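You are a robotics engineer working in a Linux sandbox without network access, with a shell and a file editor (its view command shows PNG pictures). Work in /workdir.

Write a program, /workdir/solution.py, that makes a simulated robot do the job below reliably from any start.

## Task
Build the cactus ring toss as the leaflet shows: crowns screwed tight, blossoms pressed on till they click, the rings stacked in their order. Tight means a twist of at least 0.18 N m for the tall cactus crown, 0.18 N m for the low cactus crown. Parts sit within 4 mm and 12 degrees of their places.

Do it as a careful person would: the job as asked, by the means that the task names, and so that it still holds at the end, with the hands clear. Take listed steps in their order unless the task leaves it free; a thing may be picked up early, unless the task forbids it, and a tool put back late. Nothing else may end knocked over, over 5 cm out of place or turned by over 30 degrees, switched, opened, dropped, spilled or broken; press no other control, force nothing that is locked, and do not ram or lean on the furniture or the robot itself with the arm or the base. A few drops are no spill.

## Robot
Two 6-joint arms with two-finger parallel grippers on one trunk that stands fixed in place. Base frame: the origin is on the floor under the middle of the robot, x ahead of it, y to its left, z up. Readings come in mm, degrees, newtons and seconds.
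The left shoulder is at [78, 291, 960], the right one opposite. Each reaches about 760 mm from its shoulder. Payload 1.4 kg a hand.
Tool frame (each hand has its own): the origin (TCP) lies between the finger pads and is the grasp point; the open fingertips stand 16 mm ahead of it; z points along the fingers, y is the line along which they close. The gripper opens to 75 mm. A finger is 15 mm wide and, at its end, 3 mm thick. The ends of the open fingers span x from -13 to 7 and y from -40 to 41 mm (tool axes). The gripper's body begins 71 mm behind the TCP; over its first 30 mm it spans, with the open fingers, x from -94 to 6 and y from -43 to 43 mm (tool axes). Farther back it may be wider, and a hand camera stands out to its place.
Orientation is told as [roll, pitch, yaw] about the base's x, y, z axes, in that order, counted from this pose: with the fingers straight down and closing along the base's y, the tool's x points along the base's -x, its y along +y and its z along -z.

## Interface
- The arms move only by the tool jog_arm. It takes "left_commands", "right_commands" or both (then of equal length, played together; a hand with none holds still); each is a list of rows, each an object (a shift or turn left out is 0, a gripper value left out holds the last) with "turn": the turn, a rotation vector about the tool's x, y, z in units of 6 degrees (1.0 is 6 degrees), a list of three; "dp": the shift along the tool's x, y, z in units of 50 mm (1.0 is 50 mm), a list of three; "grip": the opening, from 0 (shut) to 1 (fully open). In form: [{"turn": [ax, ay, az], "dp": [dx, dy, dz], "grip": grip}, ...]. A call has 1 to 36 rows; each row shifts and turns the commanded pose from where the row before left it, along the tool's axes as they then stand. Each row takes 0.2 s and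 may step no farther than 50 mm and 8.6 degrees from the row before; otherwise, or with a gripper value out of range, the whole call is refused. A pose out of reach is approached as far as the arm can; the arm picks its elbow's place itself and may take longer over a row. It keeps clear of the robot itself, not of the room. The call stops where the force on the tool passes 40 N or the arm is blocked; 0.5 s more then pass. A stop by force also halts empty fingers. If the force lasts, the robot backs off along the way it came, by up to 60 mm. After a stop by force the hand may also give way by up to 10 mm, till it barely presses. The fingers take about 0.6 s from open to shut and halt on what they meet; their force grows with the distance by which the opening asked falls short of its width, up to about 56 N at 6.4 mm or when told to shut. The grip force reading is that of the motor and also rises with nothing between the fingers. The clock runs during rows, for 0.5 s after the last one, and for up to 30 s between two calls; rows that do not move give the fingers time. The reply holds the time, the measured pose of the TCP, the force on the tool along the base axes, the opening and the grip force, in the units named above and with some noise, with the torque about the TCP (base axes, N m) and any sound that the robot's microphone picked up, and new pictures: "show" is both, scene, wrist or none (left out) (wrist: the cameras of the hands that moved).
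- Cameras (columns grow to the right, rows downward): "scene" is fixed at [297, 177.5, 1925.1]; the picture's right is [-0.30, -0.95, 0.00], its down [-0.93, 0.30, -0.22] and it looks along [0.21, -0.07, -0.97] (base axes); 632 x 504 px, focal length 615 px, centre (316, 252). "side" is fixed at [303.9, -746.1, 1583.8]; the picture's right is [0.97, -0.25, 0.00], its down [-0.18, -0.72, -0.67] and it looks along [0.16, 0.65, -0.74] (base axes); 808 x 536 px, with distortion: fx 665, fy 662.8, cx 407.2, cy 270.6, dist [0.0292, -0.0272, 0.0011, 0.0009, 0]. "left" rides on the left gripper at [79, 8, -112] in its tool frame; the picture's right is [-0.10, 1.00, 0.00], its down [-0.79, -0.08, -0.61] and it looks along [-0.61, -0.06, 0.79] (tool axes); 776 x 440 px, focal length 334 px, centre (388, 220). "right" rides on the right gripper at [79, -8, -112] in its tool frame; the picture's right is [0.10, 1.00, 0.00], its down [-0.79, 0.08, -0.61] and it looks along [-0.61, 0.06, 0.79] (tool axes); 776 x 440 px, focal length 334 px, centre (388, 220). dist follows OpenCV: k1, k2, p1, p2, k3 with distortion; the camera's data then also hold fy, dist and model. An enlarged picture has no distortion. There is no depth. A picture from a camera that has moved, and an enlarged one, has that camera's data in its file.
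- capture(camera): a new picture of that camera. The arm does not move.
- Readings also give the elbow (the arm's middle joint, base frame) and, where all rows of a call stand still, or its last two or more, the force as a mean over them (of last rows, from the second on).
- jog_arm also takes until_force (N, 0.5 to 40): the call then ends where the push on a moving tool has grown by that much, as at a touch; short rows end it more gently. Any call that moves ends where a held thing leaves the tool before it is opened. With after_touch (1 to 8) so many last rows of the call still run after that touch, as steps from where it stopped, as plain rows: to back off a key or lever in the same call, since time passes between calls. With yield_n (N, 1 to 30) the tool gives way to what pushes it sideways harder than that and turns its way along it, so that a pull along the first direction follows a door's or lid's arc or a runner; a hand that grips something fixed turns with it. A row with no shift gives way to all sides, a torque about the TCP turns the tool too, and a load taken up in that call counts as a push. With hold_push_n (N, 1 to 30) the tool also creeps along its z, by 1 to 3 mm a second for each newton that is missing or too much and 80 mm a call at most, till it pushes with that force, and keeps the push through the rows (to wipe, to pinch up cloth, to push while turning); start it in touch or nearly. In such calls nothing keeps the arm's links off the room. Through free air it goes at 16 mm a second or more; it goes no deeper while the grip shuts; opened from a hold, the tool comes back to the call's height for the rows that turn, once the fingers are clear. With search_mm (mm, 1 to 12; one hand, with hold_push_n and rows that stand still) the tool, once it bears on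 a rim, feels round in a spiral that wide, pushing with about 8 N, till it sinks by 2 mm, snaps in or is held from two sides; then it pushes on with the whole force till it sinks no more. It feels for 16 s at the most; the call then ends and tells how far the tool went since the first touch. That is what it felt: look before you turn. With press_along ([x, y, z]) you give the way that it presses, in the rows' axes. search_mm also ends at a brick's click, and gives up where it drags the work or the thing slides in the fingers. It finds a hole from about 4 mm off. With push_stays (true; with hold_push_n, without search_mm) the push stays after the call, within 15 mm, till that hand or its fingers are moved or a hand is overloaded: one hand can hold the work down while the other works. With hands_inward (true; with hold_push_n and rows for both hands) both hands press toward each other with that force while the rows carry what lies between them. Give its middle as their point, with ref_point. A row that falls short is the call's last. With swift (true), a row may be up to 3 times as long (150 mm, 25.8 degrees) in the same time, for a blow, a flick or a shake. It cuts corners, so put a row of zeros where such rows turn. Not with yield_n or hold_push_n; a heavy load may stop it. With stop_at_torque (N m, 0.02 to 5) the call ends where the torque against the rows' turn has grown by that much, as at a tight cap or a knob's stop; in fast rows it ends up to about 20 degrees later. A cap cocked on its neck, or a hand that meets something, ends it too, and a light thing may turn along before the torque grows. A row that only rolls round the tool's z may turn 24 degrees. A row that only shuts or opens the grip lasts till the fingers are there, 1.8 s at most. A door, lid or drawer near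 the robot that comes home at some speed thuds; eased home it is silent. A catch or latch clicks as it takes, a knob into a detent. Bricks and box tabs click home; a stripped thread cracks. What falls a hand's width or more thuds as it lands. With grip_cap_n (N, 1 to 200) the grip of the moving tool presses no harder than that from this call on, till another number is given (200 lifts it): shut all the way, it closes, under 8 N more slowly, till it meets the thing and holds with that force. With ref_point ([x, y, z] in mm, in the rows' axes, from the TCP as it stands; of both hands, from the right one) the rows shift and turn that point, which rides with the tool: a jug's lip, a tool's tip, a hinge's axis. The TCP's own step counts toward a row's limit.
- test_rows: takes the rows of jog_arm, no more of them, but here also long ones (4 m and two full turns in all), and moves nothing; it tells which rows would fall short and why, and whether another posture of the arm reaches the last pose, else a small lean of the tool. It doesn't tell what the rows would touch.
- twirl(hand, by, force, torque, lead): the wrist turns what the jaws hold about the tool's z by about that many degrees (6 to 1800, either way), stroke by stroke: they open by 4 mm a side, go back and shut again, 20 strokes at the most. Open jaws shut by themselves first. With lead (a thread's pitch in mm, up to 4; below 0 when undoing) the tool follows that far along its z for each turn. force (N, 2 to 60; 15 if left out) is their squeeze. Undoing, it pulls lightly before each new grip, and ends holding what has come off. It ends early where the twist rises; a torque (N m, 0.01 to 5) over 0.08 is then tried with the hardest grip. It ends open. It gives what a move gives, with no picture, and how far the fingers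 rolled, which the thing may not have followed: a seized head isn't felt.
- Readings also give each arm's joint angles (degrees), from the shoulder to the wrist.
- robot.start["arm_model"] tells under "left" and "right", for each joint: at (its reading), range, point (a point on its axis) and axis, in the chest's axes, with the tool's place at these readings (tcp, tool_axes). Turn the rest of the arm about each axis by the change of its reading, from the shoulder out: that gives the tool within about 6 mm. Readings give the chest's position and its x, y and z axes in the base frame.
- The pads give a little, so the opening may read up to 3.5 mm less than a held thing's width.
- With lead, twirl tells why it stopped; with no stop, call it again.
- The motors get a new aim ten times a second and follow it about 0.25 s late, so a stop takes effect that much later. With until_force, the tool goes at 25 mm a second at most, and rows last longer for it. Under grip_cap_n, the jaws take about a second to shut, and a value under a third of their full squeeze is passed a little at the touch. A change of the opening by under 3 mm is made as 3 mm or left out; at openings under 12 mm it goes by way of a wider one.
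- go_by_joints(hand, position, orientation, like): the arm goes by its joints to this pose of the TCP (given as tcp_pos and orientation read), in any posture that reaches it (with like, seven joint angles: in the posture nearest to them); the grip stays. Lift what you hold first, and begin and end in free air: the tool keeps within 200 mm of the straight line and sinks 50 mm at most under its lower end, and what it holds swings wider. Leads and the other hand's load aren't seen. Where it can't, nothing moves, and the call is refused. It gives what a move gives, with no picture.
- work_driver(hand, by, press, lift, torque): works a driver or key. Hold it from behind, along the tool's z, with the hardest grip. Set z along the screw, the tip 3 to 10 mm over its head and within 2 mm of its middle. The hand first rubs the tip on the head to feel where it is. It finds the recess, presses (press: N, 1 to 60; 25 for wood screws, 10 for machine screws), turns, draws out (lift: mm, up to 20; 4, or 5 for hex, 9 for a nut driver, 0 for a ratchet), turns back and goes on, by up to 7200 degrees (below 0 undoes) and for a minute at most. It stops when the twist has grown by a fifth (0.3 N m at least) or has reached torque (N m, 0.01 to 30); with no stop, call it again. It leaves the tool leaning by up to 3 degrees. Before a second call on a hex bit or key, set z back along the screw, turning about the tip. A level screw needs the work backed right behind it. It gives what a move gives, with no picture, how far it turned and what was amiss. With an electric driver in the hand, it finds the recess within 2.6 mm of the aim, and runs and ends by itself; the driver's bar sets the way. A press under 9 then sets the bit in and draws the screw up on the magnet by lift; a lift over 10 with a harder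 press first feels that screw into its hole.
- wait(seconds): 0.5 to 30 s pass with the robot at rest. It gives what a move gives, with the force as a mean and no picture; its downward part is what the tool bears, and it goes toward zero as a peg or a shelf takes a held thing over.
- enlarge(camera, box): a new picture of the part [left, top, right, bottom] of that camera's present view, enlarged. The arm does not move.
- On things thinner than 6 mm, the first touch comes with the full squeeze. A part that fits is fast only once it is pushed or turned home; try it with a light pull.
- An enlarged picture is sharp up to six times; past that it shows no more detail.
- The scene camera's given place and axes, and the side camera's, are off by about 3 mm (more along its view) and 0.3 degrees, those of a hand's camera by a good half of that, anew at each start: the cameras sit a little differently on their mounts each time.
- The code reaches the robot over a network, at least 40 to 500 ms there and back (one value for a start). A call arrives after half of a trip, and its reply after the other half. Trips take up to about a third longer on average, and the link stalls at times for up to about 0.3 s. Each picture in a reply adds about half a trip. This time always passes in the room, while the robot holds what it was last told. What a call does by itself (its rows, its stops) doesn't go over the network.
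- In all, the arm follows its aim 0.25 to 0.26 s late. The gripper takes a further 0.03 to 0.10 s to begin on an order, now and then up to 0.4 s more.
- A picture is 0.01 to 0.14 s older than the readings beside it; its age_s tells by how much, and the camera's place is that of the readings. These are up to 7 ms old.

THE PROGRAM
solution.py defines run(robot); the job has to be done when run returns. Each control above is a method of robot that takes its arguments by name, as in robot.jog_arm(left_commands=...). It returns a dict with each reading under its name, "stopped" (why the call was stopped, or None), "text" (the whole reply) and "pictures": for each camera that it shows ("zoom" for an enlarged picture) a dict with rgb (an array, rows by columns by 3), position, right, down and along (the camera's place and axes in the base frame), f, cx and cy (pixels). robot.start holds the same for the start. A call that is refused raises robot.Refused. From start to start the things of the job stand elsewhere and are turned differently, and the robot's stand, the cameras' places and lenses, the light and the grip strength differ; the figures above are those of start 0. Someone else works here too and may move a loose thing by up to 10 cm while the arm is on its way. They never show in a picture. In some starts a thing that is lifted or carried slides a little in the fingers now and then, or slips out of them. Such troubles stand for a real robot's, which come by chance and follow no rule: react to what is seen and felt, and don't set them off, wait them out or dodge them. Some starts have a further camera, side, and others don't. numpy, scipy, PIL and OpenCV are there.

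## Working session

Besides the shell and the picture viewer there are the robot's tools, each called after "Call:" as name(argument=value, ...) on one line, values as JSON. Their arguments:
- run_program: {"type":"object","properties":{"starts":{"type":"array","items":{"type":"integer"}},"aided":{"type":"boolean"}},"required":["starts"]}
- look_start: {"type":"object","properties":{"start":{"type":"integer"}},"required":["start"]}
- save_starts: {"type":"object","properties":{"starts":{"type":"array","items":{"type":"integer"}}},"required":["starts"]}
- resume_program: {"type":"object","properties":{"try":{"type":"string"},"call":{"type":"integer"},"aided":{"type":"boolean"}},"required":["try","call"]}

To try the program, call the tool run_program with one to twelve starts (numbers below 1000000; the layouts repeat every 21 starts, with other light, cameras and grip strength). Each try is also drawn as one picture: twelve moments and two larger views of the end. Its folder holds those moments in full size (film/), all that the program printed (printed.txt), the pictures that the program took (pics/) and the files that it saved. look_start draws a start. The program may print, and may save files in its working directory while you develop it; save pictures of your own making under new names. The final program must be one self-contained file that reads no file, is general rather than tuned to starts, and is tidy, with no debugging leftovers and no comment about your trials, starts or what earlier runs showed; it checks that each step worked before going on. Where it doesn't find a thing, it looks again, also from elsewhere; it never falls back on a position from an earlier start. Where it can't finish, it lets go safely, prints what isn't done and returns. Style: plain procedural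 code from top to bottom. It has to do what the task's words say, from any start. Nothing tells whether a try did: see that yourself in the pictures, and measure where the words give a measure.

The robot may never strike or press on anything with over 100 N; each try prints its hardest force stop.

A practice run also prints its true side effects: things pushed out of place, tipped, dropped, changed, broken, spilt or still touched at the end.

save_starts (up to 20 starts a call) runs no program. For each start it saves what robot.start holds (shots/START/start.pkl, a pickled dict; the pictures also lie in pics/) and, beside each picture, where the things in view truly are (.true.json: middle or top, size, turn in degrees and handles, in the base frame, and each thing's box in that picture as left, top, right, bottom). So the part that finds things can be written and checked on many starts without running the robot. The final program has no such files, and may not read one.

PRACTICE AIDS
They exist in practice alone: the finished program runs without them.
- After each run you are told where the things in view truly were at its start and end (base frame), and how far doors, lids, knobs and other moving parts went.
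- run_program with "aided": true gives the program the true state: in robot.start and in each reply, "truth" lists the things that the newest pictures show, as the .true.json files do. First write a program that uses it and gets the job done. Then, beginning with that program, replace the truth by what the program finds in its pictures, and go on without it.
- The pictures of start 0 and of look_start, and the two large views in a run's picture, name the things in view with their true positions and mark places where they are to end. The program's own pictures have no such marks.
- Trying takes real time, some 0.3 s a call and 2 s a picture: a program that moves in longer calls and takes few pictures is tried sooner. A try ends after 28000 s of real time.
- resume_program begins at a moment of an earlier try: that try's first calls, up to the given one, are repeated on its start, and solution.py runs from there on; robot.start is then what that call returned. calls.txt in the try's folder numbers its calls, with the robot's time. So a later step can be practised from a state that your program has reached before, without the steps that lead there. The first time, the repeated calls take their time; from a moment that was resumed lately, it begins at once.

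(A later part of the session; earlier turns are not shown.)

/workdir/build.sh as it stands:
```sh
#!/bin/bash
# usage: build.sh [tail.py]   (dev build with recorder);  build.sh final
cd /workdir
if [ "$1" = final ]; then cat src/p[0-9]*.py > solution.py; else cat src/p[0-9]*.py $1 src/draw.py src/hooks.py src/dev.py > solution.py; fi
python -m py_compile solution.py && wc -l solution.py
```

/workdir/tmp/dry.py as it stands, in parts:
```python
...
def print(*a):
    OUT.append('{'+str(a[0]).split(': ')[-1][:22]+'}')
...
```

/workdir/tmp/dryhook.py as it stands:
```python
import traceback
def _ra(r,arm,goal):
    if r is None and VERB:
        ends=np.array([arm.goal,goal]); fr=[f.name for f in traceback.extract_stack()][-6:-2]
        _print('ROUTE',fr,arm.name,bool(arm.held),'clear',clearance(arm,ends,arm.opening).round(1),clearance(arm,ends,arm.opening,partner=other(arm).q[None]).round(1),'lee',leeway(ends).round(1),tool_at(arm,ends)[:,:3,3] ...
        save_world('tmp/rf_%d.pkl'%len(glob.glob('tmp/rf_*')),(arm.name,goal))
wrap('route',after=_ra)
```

```bash
cd /workdir; cat src/p2_vision.py
```

```text
# ---------------------------------------------------------------- pictures

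HUES = ((WOOD, 245, 300, 0.19), (GREEN, 185, 231, 0.45), (LIME, 231, 258, 0.5), (YELLOW, 258, 277, 0.56),
        (YELLOW, 258, 284, 0.85), (ORANGE, 292, 325, 0.55), (ORANGE, 284, 325, 0.85), (RED, 340, 375, 0.55),
        (PINK, 18, 55, 0.25), (BLUE, 115, 170, 0.45))


def square(size):
    return np.ones((size, size), np.uint8)


def sample(image, xy, how=cv2.INTER_LINEAR):
    xy = xy.astype(np.float32)
    return cv2.remap(image, xy[..., 0], xy[..., 1], how)


def filled(mask):
    contours = cv2.findContours(mask.astype(np.uint8), cv2.RETR_EXTERNAL, cv2.CHAIN_APPROX_SIMPLE)[0]
    return cv2.drawContours(np.zeros(mask.shape, np.uint8), contours, -1, 1, -1) > 0


def colour_labels(rgb, camera):
    """Name each pixel's colour, judged against the table's own tint in this camera."""
    logs = np.log(cv2.GaussianBlur(rgb, (0, 0), 0.8).astype(np.float32) + 4)
    u, v, light = logs[..., 0] - logs[..., 1], logs[..., 2] - logs[..., 1], logs[..., 1]
    vivid = ((u < -0.4) & ((v < -0.15) | (v > 0.3)) | (u > 0.9)) & (light > 3.2)
    vivid = cv2.morphologyEx(vivid.astype(np.uint8), cv2.MORPH_OPEN, square(5))
    top = cv2.dilate(vivid, square(31)) > cv2.dilate(vivid, square(13))
    top &= (u > 0.06) & (u < 0.36) & (np.abs(v) < 0.18) & (light > 4)
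    tints = world.tints.setdefault(camera, [])
    if top.sum() > 1500 and len(tints) < 7:  # the first pictures are those that show most of the table
        tints.append([np.median(u[top]), np.median(v[top])])
    u0, v0 = np.median(tints, axis=0) if tints else (0.2, 0.0)
    u, v = u - u0, v - v0
    strength, hue = np.hypot(u, v), np.degrees(np.arctan2(v, u))
    labels = np.where((strength < 0.16) & (u > -0.105) & (light > 3.5), TABLE, OTHER).astype(np.uint8)
    table = (labels == TABLE).astype(np.float32)
    level = (cv2.blur(table * light, (61, 61)) + 0.05) / (cv2.blur(table, (61, 61)) + 0.01)
    labels[(u <= -0.105) & (u > -0.42) & (np.abs(v) < 0.2) & (light > level - 0.12)] = WHITE
    for colour, low, high, least in HUES:
        labels[((hue - low) % 360 < high - low) & (strength > least) & (light > 2.6)] = colour
    if camera == 'scene':
        # From afar the yellow blossom is as pale as wood, but it is small and bright.
        count, patches, boxes, _ = cv2.connectedComponentsWithStats(np.isin(labels, (WOOD, YELLOW)).astype(np.uint8))
        bright = (np.abs(hue + 89) < 8) & (strength > 0.36) & (light > level - 0.15)
        small = (np.bincount(patches[bright], minlength=count) > 0.25 * boxes[:, 4]) & (boxes[:, 2:4].max(1) < 80)
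        labels[small[patches]] = YELLOW
    labels[filled(labels == GREEN) & (labels == OTHER)] = GREEN
    for petals in (PINK, YELLOW):
        labels[filled(labels == petals)] = petals
    return labels


def camera_pose(picture):
    T = shift(picture['position'])
    T[:3, :3] = Rotation.from_matrix(np.column_stack([picture[k] for k in ('right', 'down', 'along')])).as_matrix()
    return T


def new_view(picture, camera, eye):
    labels = colour_labels(picture['rgb'], camera)
    return Record(camera=camera, eye=eye, rgb=picture['rgb'], labels=labels, outlines={}, f=picture['f'],
                  centre=np.array([picture['cx'], picture['cy']]) - 0.5)


def pixels(view, points):
    p = local(view.eye.T, points)
    return np.clip(view.centre + view.f * p[..., :2] / np.maximum(p[..., 2:], 1), -9999, 9999)


def in_picture(view, point, border=0.0):
    return (np.abs(pixels(view, point[None])[0] / view.rgb.shape[1::-1] - 0.5) < 0.5 - border).all()


def rays(view, xy):
    return unit(np.column_stack([(xy - view.centre) / view.f, np.ones(len(xy))])) @ view.eye.T[:3, :3].T


def at_height(view, xy, z):
    origin, d = view.eye.T[:3, 3], rays(view, xy)
    return origin + d * (z - origin[2]) / np.minimum(d[:, 2:], -1e-3)


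def seen_labels(view, points):
    """The colours seen at these points; OTHER where the picture doesn't tell."""
    xy = pixels(view, points).reshape(-1, points.shape[-2], 2)
    return sample(view.labels, xy, cv2.INTER_NEAREST).reshape(points.shape[:-1])


def paint(mask, view, centres, radii):
    depths = local(view.eye.T, centres)[:, 2]
    for xy, radius, depth in zip(pixels(view, centres), np.broadcast_to(radii, depths.shape), depths):
        if depth > 1.5 * radius:
            cv2.circle(mask, (int(xy[0]), int(xy[1])), int(radius * view.f / depth + 1), 1, -1)


def outline(view, colour):
    """Edge points of a colour to a fraction of a pixel, their outward normals and the colour outside."""
    if colour not in view.outlines:
        mask = cv2.morphologyEx((view.labels == colour).astype(np.uint8), cv2.MORPH_OPEN, square(3))
        contours = [c[::2, 0] for c in cv2.findContours(mask, cv2.RETR_LIST, cv2.CHAIN_APPROX_NONE)[0] if len(c) > 14]
        xy = np.vstack(contours + [np.zeros((0, 2), int)])[:30000]
        xy = xy[((xy > 4) & (xy < np.array(mask.shape[::-1]) - 5)).all(1)]
        if len(xy) == 0:
            view.outlines[colour] = xy, xy, np.zeros(0, int)
            return view.outlines[colour]
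        soft = cv2.GaussianBlur(mask.astype(np.float32), (0, 0), 1.6)
        x, y = xy.T
        normals = unit(np.column_stack([soft[y, x - 1] - soft[y, x + 1], soft[y - 1, x] - soft[y + 1, x]]))
        across = xy[:, None] + normals[:, None] * np.arange(-2.5, 3.6, 0.5)[:, None]
        tones = sample(view.rgb.astype(np.float32), across)
        tones -= 0.8 * tones.mean(2, keepdims=True)
        inner, outer = tones[:, :2].mean(1, keepdims=True), tones[:, -2:].mean(1, keepdims=True)
        share = ((tones - outer) * (inner - outer)).sum(2) / (((inner - outer) ** 2).sum(2) + 1e-6)
        edge = 0.5 * np.clip(share, 0, 1).sum(1) - 2.75
        beyond = sample(view.labels, across[:, -1:], cv2.INTER_NEAREST)[:, 0]
        view.outlines[colour] = xy + normals * edge[:, None], normals, beyond
    return view.outlines[colour]


# ---------------------------------------------------------------- fitting models to outlines

def graze(thing, origin, directions):
    """By how much each ray misses the thing (below 0: cuts into it), and where it comes nearest."""
    what = thing.kind
    start, d = local(thing.T, origin), directions @ thing.T[:3, :3]
    along = d @ (what.middle - start)
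    offsets = np.linspace(-what.radius, what.radius, 40 if what.colour == WOOD else 14)
    for _ in range(4):
        tried = along[:, None] + offsets
        distance = what.shape(*(start[i] + tried * d[:, i:i + 1] for i in range(3)))
        best = np.arange(len(d)), distance.argmin(1)
        along, offsets = tried[best], np.linspace(-1, 1, 7) * (offsets[1] - offsets[0])
    return distance[best], start + along[:, None] * d


def covered(view, things, directions, beyond, points):
    """Which of these outline points are where a part of another colour stands before them."""
    origin, hidden = view.eye.T[:3, 3], np.zeros(len(points), bool)
    for thing in (t for t in things if t.kind.colour != WOOD):
        index = np.flatnonzero(beyond == thing.kind.colour)
        if len(index):
            miss, nearest = graze(thing, origin, directions[index])
            lead = ((points[index] - placed(thing.T, nearest)) * directions[index]).sum(1)
            hidden[index] |= (miss < 4) & (lead > 0)
    return hidden


def matches(view, things, gate):
    """For each thing, the outline points that lie nearer to it than to any other of its colour."""
    origin, found = view.eye.T[:3, 3], []
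    for colour in {t.kind.colour for t in things}:
        xy, normals, beyond = outline(view, colour)
        d, least, tried = rays(view, xy), np.full(len(xy), np.inf), []
        keep = np.zeros(len(xy), bool)
        near = {}
        for thing in (t for t in things if t.kind.colour == colour):
            to = middle_of(thing) - origin
            near[thing] = np.flatnonzero((d @ to > 20) & (to @ to - (d @ to) ** 2 < (thing.kind.radius + gate) ** 2))
            keep[near[thing][::1 + len(near[thing]) // (400 if colour == WOOD else 110)]] = True
        for thing, index in near.items():
            index = index[keep[index]]
            if len(index) > 4:
                miss, points = graze(thing, origin, d[index])
                least[index] = np.minimum(least[index], miss)
                tried.append((thing, index, miss, points))
        for thing, index, miss, points in tried:
            own = (miss <= least[index]) & (miss < gate)
            if thing.play is ON_POST or thing.play is MOUNTED:
                # The post cuts a notch into the outline of a part that sits on it.
                off_axis = unit(np.cross(d[index], thing.T[:3, 2])) @ (origin - thing.T[:3, 3])
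                own &= (np.abs(off_axis) > 10) | (miss > -0.7) | (beyond[index] != WOOD)
            index, miss, points = index[own], miss[own], points[own]
            own = ~covered(view, things, d[index], beyond[index], placed(thing.T, points))
            index, miss, points = index[own], miss[own], points[own]
            if len(index) > 4:
                out = slope(thing.kind.shape, points) @ thing.T[:3, :3].T
                out = unit(out - d[index] * (out * d[index]).sum(1, keepdims=True))
                points = placed(thing.T, points)
                found.append(Record(thing=thing, miss=miss, points=points, out=out, beyond=beyond[index],
                                    facing=((out @ view.eye.T[:3, :2]) * normals[index]).sum(1) > 0.5,
                                    pixel=norm(points - origin, axis=1) / view.f))
    return found


def fit(views, things, scales=(6, 4, 2.5, 1.5, 1, 0.6, 0.5), eyes=True, focus=None):
    """Move the things, and the cameras too, till the models agree with the outlines, above all near the focus."""
    nodes = list(things) + (list({id(v.eye): v.eye for v in views}.values()) if eyes else [])
    slots = {node: np.arange(6 * i, 6 * i + 6) for i, node in enumerate(nodes)}
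    for scale in scales:
        ties = np.eye(6 * len(nodes))
        for thing in (t for t in things if t.carrier):
            thing.expected = thing.carrier.T @ thing.seat
            if thing.carrier in slots:
                lever = np.radians(np.cross(np.eye(3), thing.T[:3, 3] - thing.carrier.T[:3, 3])).T
                ties[np.ix_(slots[thing], slots[thing.carrier])] = -np.eye(6) - np.pad(lever, ((0, 3), (3, 0)))
        springs = ties.T * np.concatenate([node.play ** -2.0 for node in nodes])
        H, pull = springs @ ties, springs @ np.concatenate([gap(node.T, node.expected) for node in nodes])
        for view in views:
            for m in matches(view, things, 3 * scale + 3):
                # An edge against the dark may be that of a shadow, on the table or on the thing itself.
                shady = (m.beyond == OTHER) & ((m.points[:, 2] < world.table + 5) | (m.miss < -0.3 * m.pixel - 0.2))
                weight = np.where(shady, 0.15, 1) * m.facing
                weight /= (1 + m.miss ** 2 / (scale ** 2 + m.pixel ** 2)) ** 2
                if focus is not None:
                    weight /= 1 + (norm(m.points - focus, axis=1) / 60) ** 2
                weight /= (0.04 + 0.25 * m.pixel ** 2 + 0.1 * scale ** 2) * (1 + weight.sum() / 25)
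                movers = [(m.thing, -1)] + [(view.eye, 1)] * eyes
                J = np.hstack([sign * np.hstack([m.out, np.radians(np.cross(m.points - node.T[:3, 3], m.out))])
                               for node, sign in movers])
                if m.thing.kind.round:
                    J[:, 3:6] -= np.outer(J[:, 3:6] @ m.thing.T[:3, 2], m.thing.T[:3, 2])
                # The outline as a whole may come out a little fat or thin.
                swell, firmness = J.T @ weight, weight.sum() + 1 / (0.04 + 0.25 * m.pixel.mean() ** 2)
                slot = np.concatenate([slots[node] for node, _ in movers])
                H[np.ix_(slot, slot)] += J.T @ (J * weight[:, None]) - np.outer(swell, swell) / firmness
                pull[slot] += J.T @ (weight * m.miss) - swell * (weight @ m.miss) / firmness
        steps = -np.linalg.solve(H, pull)
        for node, slot in slots.items():
            node.T, node.firmness = nudged(node.T, steps[slot]), H[np.ix_(slot, slot)]
    for thing in things:
        thing.expected = nudged(thing.expected, gap(thing.T, thing.expected) * (thing.play > 5))


def spill(view, thing, rivals):
    """The share of the thing's rim past which its colour goes on, with no rival to account for it."""
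    origin, middle = view.eye.T[:3, 3], middle_of(thing)
    grid = np.linspace(-1, 1, 24) * (thing.kind.radius + 10)
    points = middle + np.column_stack(combinations(grid, grid)) @ np.linalg.svd((middle - origin)[None])[2][1:]
    d = unit(points - origin)
    miss = graze(thing, origin, d)[0] - 1.5 - 1.5 * norm(middle - origin) / view.f
    rim = (miss > 0) & (miss < thing.kind.radius / 5)
    d = d[rim & (seen_labels(view, points) == thing.kind.colour)]
    for rival in rivals:
        d = d[graze(rival, origin, d)[0] > 3] if len(d) else d
    return len(d) / (rim.sum() + 1)


def cover(view, thing):
    """The shares of the thing's place in the picture that show its colour, and that show bare ground."""
    labels = seen_labels(view, placed(thing.T, thing.kind.probes))
    own = labels == thing.kind.colour
    return own.mean(), np.mean(~own & ((labels == TABLE) | (labels == WOOD)))


def sharpness(view, thing):
    return 1 / (0.5 + norm(middle_of(thing) - view.eye.T[:3, 3]) / view.f)


def best_views(views, thing):
    """The four views that show the thing best, each from another place."""
    ranked = sorted(views, key=lambda v: sum(cover(v, thing)) ** 3 * sharpness(v, thing))
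    last = {v.eye: v for v in ranked}
    return [v for v in ranked[::-1] if last[v.eye] is v][:4]


def agreement(views, thing, glimpse=0.15):
    """How well the pictures bear the thing out (0 to 1), and how much of it they show (in whole views)."""
    colour = thing.kind.colour
    ground = (TABLE,) if colour == WOOD else (TABLE, WOOD)
    rivals = [t for t in world.things if t.kind.colour == colour and t is not thing]
    total = shown = weights = 0.0
    for view in views:
        own, bare = cover(view, thing)
        if own + bare < glimpse:
            continue
        close = 0.0
        for m in matches(view, rivals + [thing], 8):
            if m.thing is thing:
                hit = m.facing / (1 + (m.miss ** 2 / (1 + 2 * m.pixel ** 2)) ** 2)
                stray = np.isin(m.beyond, ground) | (colour == WOOD) & (m.beyond == OTHER) & (m.miss < -3)
                stray &= (colour != WHITE) | (m.miss > -1)  # white in the shade passes for the table
                close = hit.sum() / (np.maximum(hit, stray).sum() + 1)
        weight = (own + bare) ** 2 * sharpness(view, thing)
        if thing.kind.name.endswith('crown'):
            pin = placed(thing.T, np.array([[0, 0, thing.kind.height + 3]]))
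            close *= 1 - 0.15 * (seen_labels(view, pin)[0] == TABLE)
        total += weight * close * own / (own + bare) * (1 - spill(view, thing, rivals))
        weights += weight
        shown += own + bare
    return total / (weights + 1e-9), shown


def leniency(thing):
    """Less agreement is asked of white: in the shade it passes for the table, and the leaflet is white as well."""
    return 0.65 if thing.kind.colour == WHITE else 1


# ---------------------------------------------------------------- finding things

PART_COLOURS = (GREEN, LIME, YELLOW, ORANGE, RED, PINK, BLUE, WHITE)
ANY_WAY = shift(np.zeros((500, 3)))
ANY_WAY[:, :3, :3] = Rotation.random(500, 1).as_matrix()


def ground_under(point):
    for thing in world.things:
        if thing.kind.colour == WOOD and thing.kind.shape(*local(thing.T, point)[:2], 6.0) < 0:
            return world.table + (BOARD_TOP if thing is world.board else RACK_TOP)
    return world.table


def explained(view, colour):
    mask = np.zeros(view.labels.shape, np.uint8)
    for thing in world.things:
        if thing.kind.colour == colour:
            paint(mask, view, placed(thing.T, thing.kind.skin[::7]), 4 + thing.kind.radius / 25)
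    return mask


def guesses(view, seed, what, poses, count):
    """Slide the kind's silhouette over the picture near the seed, in each pose; the best fits first."""
    cells, cell = 80, max(2.4, what.radius / 22)
    origin = view.eye.T[:3, 3]
    axes = np.linalg.svd((seed - origin)[None])[2][1:]
    window = seed + (np.moveaxis(np.indices((cells, cells)), 0, -1) - cells // 2) * cell @ axes
    labels = seen_labels(view, window)
    own = labels == what.colour
    fresh = own & (sample(explained(view, what.colour), pixels(view, window), cv2.INTER_NEAREST) == 0)
    bare = ~own & ((labels == TABLE) | (labels == WOOD))
    spectra = np.fft.rfft2(np.array([fresh + 0.3 * (own & ~fresh) - 1.0 * bare, fresh], np.float32))
    slide = np.fft.fftfreq(cells, 1 / cells)
    allowed = np.hypot(*np.meshgrid(slide, slide)) * cell < min(what.radius + 5, 130)
    found = []
    for T in poses:
        points = (what.skin - what.middle) @ T[:3, :3].T
        body = np.zeros((cells, cells), np.uint8)
        body[tuple(np.round(points @ axes.T / cell).astype(int).T + cells // 2)] = 1
        rim = cv2.dilate(body, square(5)) - body
        both = np.fft.rfft2(np.array([body, rim], np.float32)).conj()
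        scores = np.fft.irfft2(spectra[0] * both[0] - spectra[1] * both[1]) * allowed / body.sum()
        i, j = np.unravel_index(scores.argmax(), scores.shape)
        towards = seed + np.array([slide[i], slide[j]]) * cell @ axes - origin
        z = (world.table if what.colour == WOOD else ground_under(origin + towards)) - points[:, 2].min()
        middle = origin + towards * (z - origin[2]) / min(towards[2], -1)
        found.append((scores[i, j], shift(middle - placed(T, what.middle[None])[0]) @ T))
    best = []
    for score, T in sorted(found, key=lambda f: -f[0]):
        if len(best) < count and all(norm(gap(T, U)[3:]) > 25 for _, U in best):
            best.append((score, T))
    return best


def merit(thing):
    """A small model can hide inside a big thing's outline, so size counts too."""
    return thing.score + thing.kind.radius / 300


def identify(views, view, seed, kinds):
    """The thing of these kinds that best explains the blob at the seed, judged in all the views."""
    def tried(what, T, play):
        thing = new_thing(what, T, play)
        fit(views, [thing], (4, 2.5, 1.5, 1, 0.6), eyes=False)
        thing.score, thing.shown = agreement(views, thing)
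        thing.score -= 0.04 * (play is LEANING)
        return thing

    starts = []
    for what in kinds:
        for rest in what.rests:
            level = rest[2, 2] ** 2 > 0.999 and what.name not in ('board', 'rack', 'cactus arm')
            poses = turn(Z, np.arange(0, 360, 360 if level else 10)) @ rest
            starts += [(score + what.radius / 300, what, T) for score, T in guesses(view, seed, what, poses, 4)]
    starts.sort(key=lambda s: -s[0])
    starts = [s for s in starts[:12] if s[0] > max(0.15, starts[0][0] - 0.25)]
    if not starts:
        return None
    views = best_views(views, new_thing(*starts[0][1:], RESTING))
    found = [tried(what, T, LEVEL if what.colour == WOOD else RESTING) for _, what, T in starts]
    best, limb = max(found, key=merit), KINDS['cactus arm']
    if best.score < 0.88 and best.kind.colour != WOOD:
        found += [tried(t.kind, t.T, LEANING) for t in sorted(found, key=merit)[-3:]]
        if limb in kinds and max(t.score for t in found) < 0.85:
            found += [tried(limb, T, LEANING) for _, T in guesses(view, seed, limb, ANY_WAY, 12)]
    return max(found, key=merit)


def on_table(point):
    """Whether a part could be there: before the robot, within reason, and not on the leaflet."""
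    inside = 120 < point[0] < 950 and abs(point[1]) < 750
    return inside and all(fence.kind.solid(*local(fence.T, point)) > 0 for fence in world.fences)


def blobs(view, colour):
    """Points on the table where the view shows this colour and the map has nothing to account for it."""
    mask = ((view.labels == colour) & (explained(view, colour) == 0)).astype(np.uint8)
    mask = cv2.morphologyEx(mask, cv2.MORPH_CLOSE, square(3))
    depth = cv2.distanceTransform(mask, cv2.DIST_L2, 3)
    least, most = (14, 80) if colour == WOOD else (6, 32) if colour in (GREEN, LIME) else (2.5, 17)
    _, patches, boxes, _ = cv2.connectedComponentsWithStats(mask)
    seeds = []
    for _ in range(60):
        _, width, _, xy = cv2.minMaxLoc(depth)
        if width < 1.3 or len(seeds) > 11:
            break
        point = at_height(view, np.array([xy], float), world.table + 12)[0]
        scale = view.f / norm(point - view.eye.T[:3, 3])
        patch = patches[xy[1], xy[0]]
        if colour == WHITE and not 30 < boxes[patch, 2:4].max() / scale < 130:
            depth[patches == patch] = 0
            continue
        cv2.circle(depth, xy, int(max(2 * width, (100 if colour == WOOD else 30) * scale, 8)), 0, -1)
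        around = point + heading(np.arange(0, 360, 10)) * (110 if colour == WOOD else 50)
        whole = colour == WOOD or view is world.overview or np.mean([in_picture(view, p) for p in around]) > 0.85
        if least < width / scale < most and scale > 0.35 and whole and on_table(point):
            if np.mean(seen_labels(view, around) == TABLE) > 0.2 or ground_under(point) > world.table:
                seeds.append(point)
    return seeds


def lacking(colour, sure):
    """The kinds of this colour of which the map holds too few for sure."""
    found = [t.kind for t in world.things if t.score > sure or t.carrier]
    return [k for k in KINDS.values() if k.colour == colour and found.count(k) < NUMBERS.get(k.name, 1)]


def surplus(colour):
    """The loose parts of this colour that are of a kind of which the map holds too many."""
    found = [t.kind for t in world.things]
    return [t for t in loose_parts() if t.kind.colour == colour and found.count(t.kind) > NUMBERS.get(t.kind.name, 1)]


def discover(views, colours=PART_COLOURS):
    """Add to the map what the views show and it lacks."""
    for colour in colours:
        for view in views:
            for seed in blobs(view, colour):
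                kinds = lacking(colour, 0.9 if colour == GREEN else 0.7)
                near = [t for t in world.things if t.kind.colour == colour]
                if kinds and all(graze(t, view.eye.T[:3, 3], rays(view, pixels(view, seed[None])))[0] > 2 for t in near):
                    thing = identify(views, view, seed, kinds)
                    if thing and thing.score > (0.4 if colour == GREEN else 0.55) and thing.shown > 0.45:
                        thing.usual = 1.0 if all(v.camera == 'scene' for v in views) else None
                        admit(thing)


def admit(thing):
    """Put a thing on the map, unless a better one fills its room or is the only one of its kind."""
    def clash(other):
        same = other.kind is thing.kind and thing.kind.colour != GREEN
        return same or np.mean(other.kind.shape(*local(other.T, placed(thing.T, thing.kind.probes)).T) < -2) > 0.15

    rivals = [t for t in world.things if clash(t)]
    if all(not t.carrier and merit(t) < merit(thing) for t in rivals):
        world.things = [t for t in world.things if t not in rivals] + [thing]
        if thing.kind.name == 'board':
            world.board = thing
```

```bash
cd /workdir; cat tmp/loose.py | head -20; ls tmp/dryhook.py 2>/dev/null; (timeout 550 python tmp/dry.py 2 3 6 7 12 15 > tmp/dryA.txt 2>&1 &) ; timeout 550 python tmp/dry.py 13 14 17 20 0 1 > tmp/dryB.txt 2>&1; sleep 5; cat tmp/dryA.txt tmp/dryB.txt
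```

```text
import sys; sys.path[:0]=['src','tmp']; from replay import *; from lay import things as truth
exec(code()); exec(open('src/draw.py').read())
src=open('tmp/tf.py').read(); exec(src[src.index('class Fake'):src.index("if __name__")])
class Loose(Fake):
    def __init__(s,d):
        L=load(d); Fake.__init__(s,unpack(L[0][2])); s.cap={}; s.zoom=[]; s.n=0
        for n,kw,r in L[1:]:
            if n=='capture': s.cap.setdefault(kw['camera'],[]).append(r)
            if n=='enlarge': s.zoom.append((np.array(kw['box']),r))
    def capture(s,camera):
        c=s.cap[camera]; return unpack(c.pop(0) if len(c)>1 else c[0])
    def enlarge(s,camera,box): return unpack(min(s.zoom,key=lambda z:norm(z[0]-box))[1])
ALL=[]
_h=hand_view; _s=scene_view
def hand_view(a): v=_h(a); ALL.append(v); return v
def scene_view(p=None): v=_s(p); ALL.append(v); return v
NAMES={'game board':'board','long trunk piece':'long trunk','short trunk piece':'short trunk','cactus arm':'cactus arm','barrel cactus':'barrel','tall cactus crown':'tall crown','low cactus crown':'low crown','toss ring':'ring','cactus blossom':'blossom'}
def check(s,verbose=False):
    tr=truth(s%21); parts=[t for t in world.things if t.kind.colour!=WOOD]; M=np.array([middle_of(t) for t in parts]); C=np.array([u['centre'] for u in tr])
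    near=lambda M:norm(M[:,None,:2]-C[None,:,:2],axis=2).argmin(1)
tmp/dryhook.py
2 * 609  0:r54/54 1:r41/42 2:l62/36 3:r41>r51/42 4:r51/54 5:l34>l54>Tl18/72 6:r12/78[l48,80]{the tall crown turns h}[l48,80]{the tall crown turns h}[l48,80]{the tall crown turns h}FAIL 7:r11>l30/60[l90,45]{the low crown turns ha}[l90,45]{the low crown turns ha}[l90,45]{the low crown turns ha}FAIL 8:l48/48 9:l48/48 10:r47/48 11:r42/42v9 12:r48/48v9 13:r48/48v9 14:r36/36v9 | sim 1748s cpu 43s
3 * 612  0:l48/48v12 1:r41/42 2:l37>l18/72 3:l24/66 4:l36/36 5:l54>Tl18/72 6:r12/78[l42,75]{the tall crown turns h}[l42,75]{the tall crown turns h}[l42,75]{the tall crown turns h}FAIL 7:l18/72[l78,40]{the low crown turns ha}[l78,40]{the low crown turns ha}[l78,40]{the low crown turns ha}FAIL 8:l48/48 9:l48/48 10:r43/42 11:r31/30v9 12:r30/30v9 13:r30/30v9 14:r48/48v9 | sim 1699s cpu 40s
6 * 585  0:l54/54 1:r48/48 2:l6>Tl18/72 3:l5>r48>r53/42 4:l35/36 5:D59,742(56@149)D54,700(106@136)l31>l18/72 6:l18/72[l36,75]{the tall crown turns h}[l36,75]{the tall crown turns h}[l36,75]{the tall crown turns h}FAIL 7:r34>l24/66[l78,40]{the low crown turns ha}[l78,40]{the low crown turns ha}[l78,40]{the low crown turns ha}FAIL 8:l48/48 9:l48/48 10:r49/48 11:r48/48v9 12:r36/36v9 13:r30/30v9 14:r48/48v9 | sim 1875s cpu 77s
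13  566  0:r54/54 1:r48/48 2:l18>r18/72 3:l4>l18/72 4:l30/30 5:D41,665(103@152)l30>l18/72 6:l12/78[l36,85]{the tall crown turns h}[l36,85]{the tall crown turns h}[l36,85]{the tall crown turns h}FAIL 7:r15/90[l84,45]{the low crown turns ha}[l84,45]{the low crown turns ha}[l84,45]{the low crown turns ha}FAIL 8:l48/48 9:l48/48 10:r48/48 11:r48/48v9 12:r48/48v9 13:r42/42v9 14:r36/36v9 | sim 1744s cpu 61s
14 * 504  0:l55/54 1:r38/36 2:r39>r30/60 3:r37/60 4:l29/30 5:r14>r30/60 6:r18/72[r36,80]{the tall crown turns h}[r36,80]{the tall crown turns h}[r36,80]{the tall crown turns h}FAIL 7:r34/54[r42,30]{the low crown turns ha}[r42,30]{the low crown turns ha}[r42,30]{the low crown turns ha}FAIL 8:r47/48 9:r29/30 10:l50>r36/36 11:r18/18v9 12:r17/18 13:r48/48v9 14:r36/36v9 | sim 1766s cpu 65s
17 * 590  0:r54/54 1:r41/42 2:l0/90 3:l27>l18/72 4:r47/48 5:D55,669(54@179)l35>l12/78 6:r18>l24/66[l42,70]{the tall crown turns h}[l42,70]{the tall crown turns h}[l42,70]{the tall crown turns h}FAIL 7:r30/60[r42,30]{the low crown turns ha}[r42,30]{the low crown turns ha}[r42,30]{the low crown turns ha}FAIL 8:l47/48 9:r48/48 10:r49/48 11:r48/48v9 12:r36/36v9 13:r48/48v9 14:r48/48v9 | sim 1815s cpu 63s
Traceback (most recent call last):
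  File "/workdir/tmp/dry.py", line 63, in <module>
    real=setup(s); t0=time.time(); OUT.clear(); ROWS[:]=0,0
  File "/workdir/tmp/dry.py", line 57, in setup
    setw(s); world.robot.Refused=KeyError
    ~~~~^^^
  File "<string>", line 4, in setw
FileNotFoundError: [Errno 2] No such file or directory: 'shots/20/start.pkl'
```

```bash
cd /workdir; timeout 400 python tmp/dry.py 0 1 4 2>&1 | sed 's/{the [a-z]* crown turns h[a]*}//g' ; sed 's/{the [a-z]* crown turns h[a]*}//g' tmp/dryA.txt | tail -3; cp solution.py tmp/solution033dev.py; ./build.sh final; python - <<'E'
import ast,re,builtins
s=open('/workdir/solution.py').read(); t=ast.parse(s)
defs=set()
for n in t.body:
    if isinstance(n,(ast.FunctionDef,ast.ClassDef)): defs.add(n.name)
    elif isinstance(n,ast.Assign):
        for x in ast.walk(n):
            if isinstance(x,ast.Name) and isinstance(x.ctx,ast.Store): defs.add(x.id)
    elif isinstance(n,(ast.Import,ast.ImportFrom)):
        for a in n.names: defs.add(a.asname or a.name)
loads=[x.id for x in ast.walk(t) if isinstance(x,ast.Name) and isinstance(x.ctx,ast.Load)]
print('unused top',[d for d in defs if d not in loads])
for f in [n for n in t.body if isinstance(n,ast.FunctionDef)]:
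    st={x.id for x in ast.walk(f) if isinstance(x,ast.Name) and isinstance(x.ctx,ast.Store)}
    ar={a.arg for x in ast.walk(f) if isinstance(x,ast.arguments) for a in x.args+x.kwonlyargs+([x.vararg] if x.vararg else [])+([x.kwarg] if x.kwarg else [])}
    inner={x.name for x in ast.walk(f) if isinstance(x,(ast.FunctionDef,ast.ExceptHandler)) and x.name}
    ld={x.id for x in ast.walk(f) if isinstance(x,ast.Name) and isinstance(x.ctx,ast.Load)}
    un=[n for n in st|ar if n not in ld and n!='_']
    und=[n for n in ld if n not in st|ar|inner|defs and not hasattr(builtins,n)]
    if un or und: print(f.name,'unused',un,'undefined',und)
print(max(map(len,s.split('\n'))), len(s))
print(re.findall(r'open\(|pickle|truth|import os|TODO',s))
E
```

```text
0 * 642  0:r54/54 1:l53/54 2:PULL40@160 l54>Tl6/84 3:D62,737(58@118)D54,714(93@162)l36>r54>Tr18/72 4:r48/48v12 5:D71,758(113@147)D48,683(112@-175)l24>r54>Tr18/72 6:l25/66[r54,75][r54,75][r54,75]FAIL 7:r15>r24/66[r84,40][r84,40][r84,40]FAIL 8:r47/48 9:l48/48 10:l42/42 11:r12>l48/48v9 12:l48/48v9 13:r30>l48/48v9 14:r48>l48/48v9 | sim 2164s cpu 118s
1 * 566  0:r55/54 1:r43/42 2:l34>Tl18/72 3:l54>Tl12/78 4:l36/36 5:l32>l18/72 6:l24/66[l42,80][l42,80][l42,80]FAIL 7:l30/60[l48,30][l48,30][l48,30]FAIL 8:l35/36 9:l42/42 10:r39/36 11:r42/42v9 12:r36/36v9 13:r42/42v9 14:r48/48v9 | sim 1742s cpu 54s
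4 * 648  0:l55/54 1:l54/54 2:PULL20@160 PULL30@140 l36>l12/78 3:l1/90 4:PULL30@-140 l36/36 5:D63,736(35@-155)D54,704(42@124)D41,681(85@92)D43,687(96@105)D53,685(114@172)l23>r49>r48>Tl6/84 6:l0/90[l42,90][l42,90][l42,90]FAIL 7:r29>l30/60[l78,40][l78,40][l78,40]FAIL 8:l42/42 9:l47/48 10:r54/54 11:D48,695(95@-173)r48/48v9 12:r48/48v9 13:r48/48 14:r48/48 | sim 2097s cpu 139s
7 * 528  0:l53/54 1:l43/42 2:l40/36 3:l35>l12/78 4:l53/54v25 5:l9>r48>l42/42 6:r1/90[l36,85][l36,85][l36,85]FAIL 7:l16>l30/60[l42,30][l42,30][l42,30]FAIL 8:l30/30 9:r48/48 10:r38/36 11:r36/36v9 12:r29/30v9 13:r48/48v9 14:r30/30 | sim 1757s cpu 60s
12 * 523  0:r46/48v12 1:l50/48 2:l39>Tr18/72 3:l35>r30/60 4:l34/30 5:D45,686(95@102)l51>l6/84 6:l30/60[l36,80][l36,80][l36,80]FAIL 7:r30/60[l72,40][l72,40][l72,40]FAIL 8:l30/30 9:r47/48 10:r36/36 11:r42/42v9 12:l48/48v18 13:l48/48v9 14:r36/36v9 | sim 1780s cpu 83s
15 * 563  0:r54/54 1:D64,696(107@175)r42/42 2:l24/36 3:l5/48 4:l30/30 5:l14>r48>Tl12/78 6:r24/66[l36,80][l36,80][l36,80]FAIL 7:r42>l30/60[l48,30][l48,30][l48,30]FAIL 8:l48/48 9:l48/48 10:r55/54 11:r48/48v9 12:r36/36v9 13:r36/36v9 14:r30/30v9 | sim 1785s cpu 55s
2267 solution.py
unused top []
132 110637
[]
```

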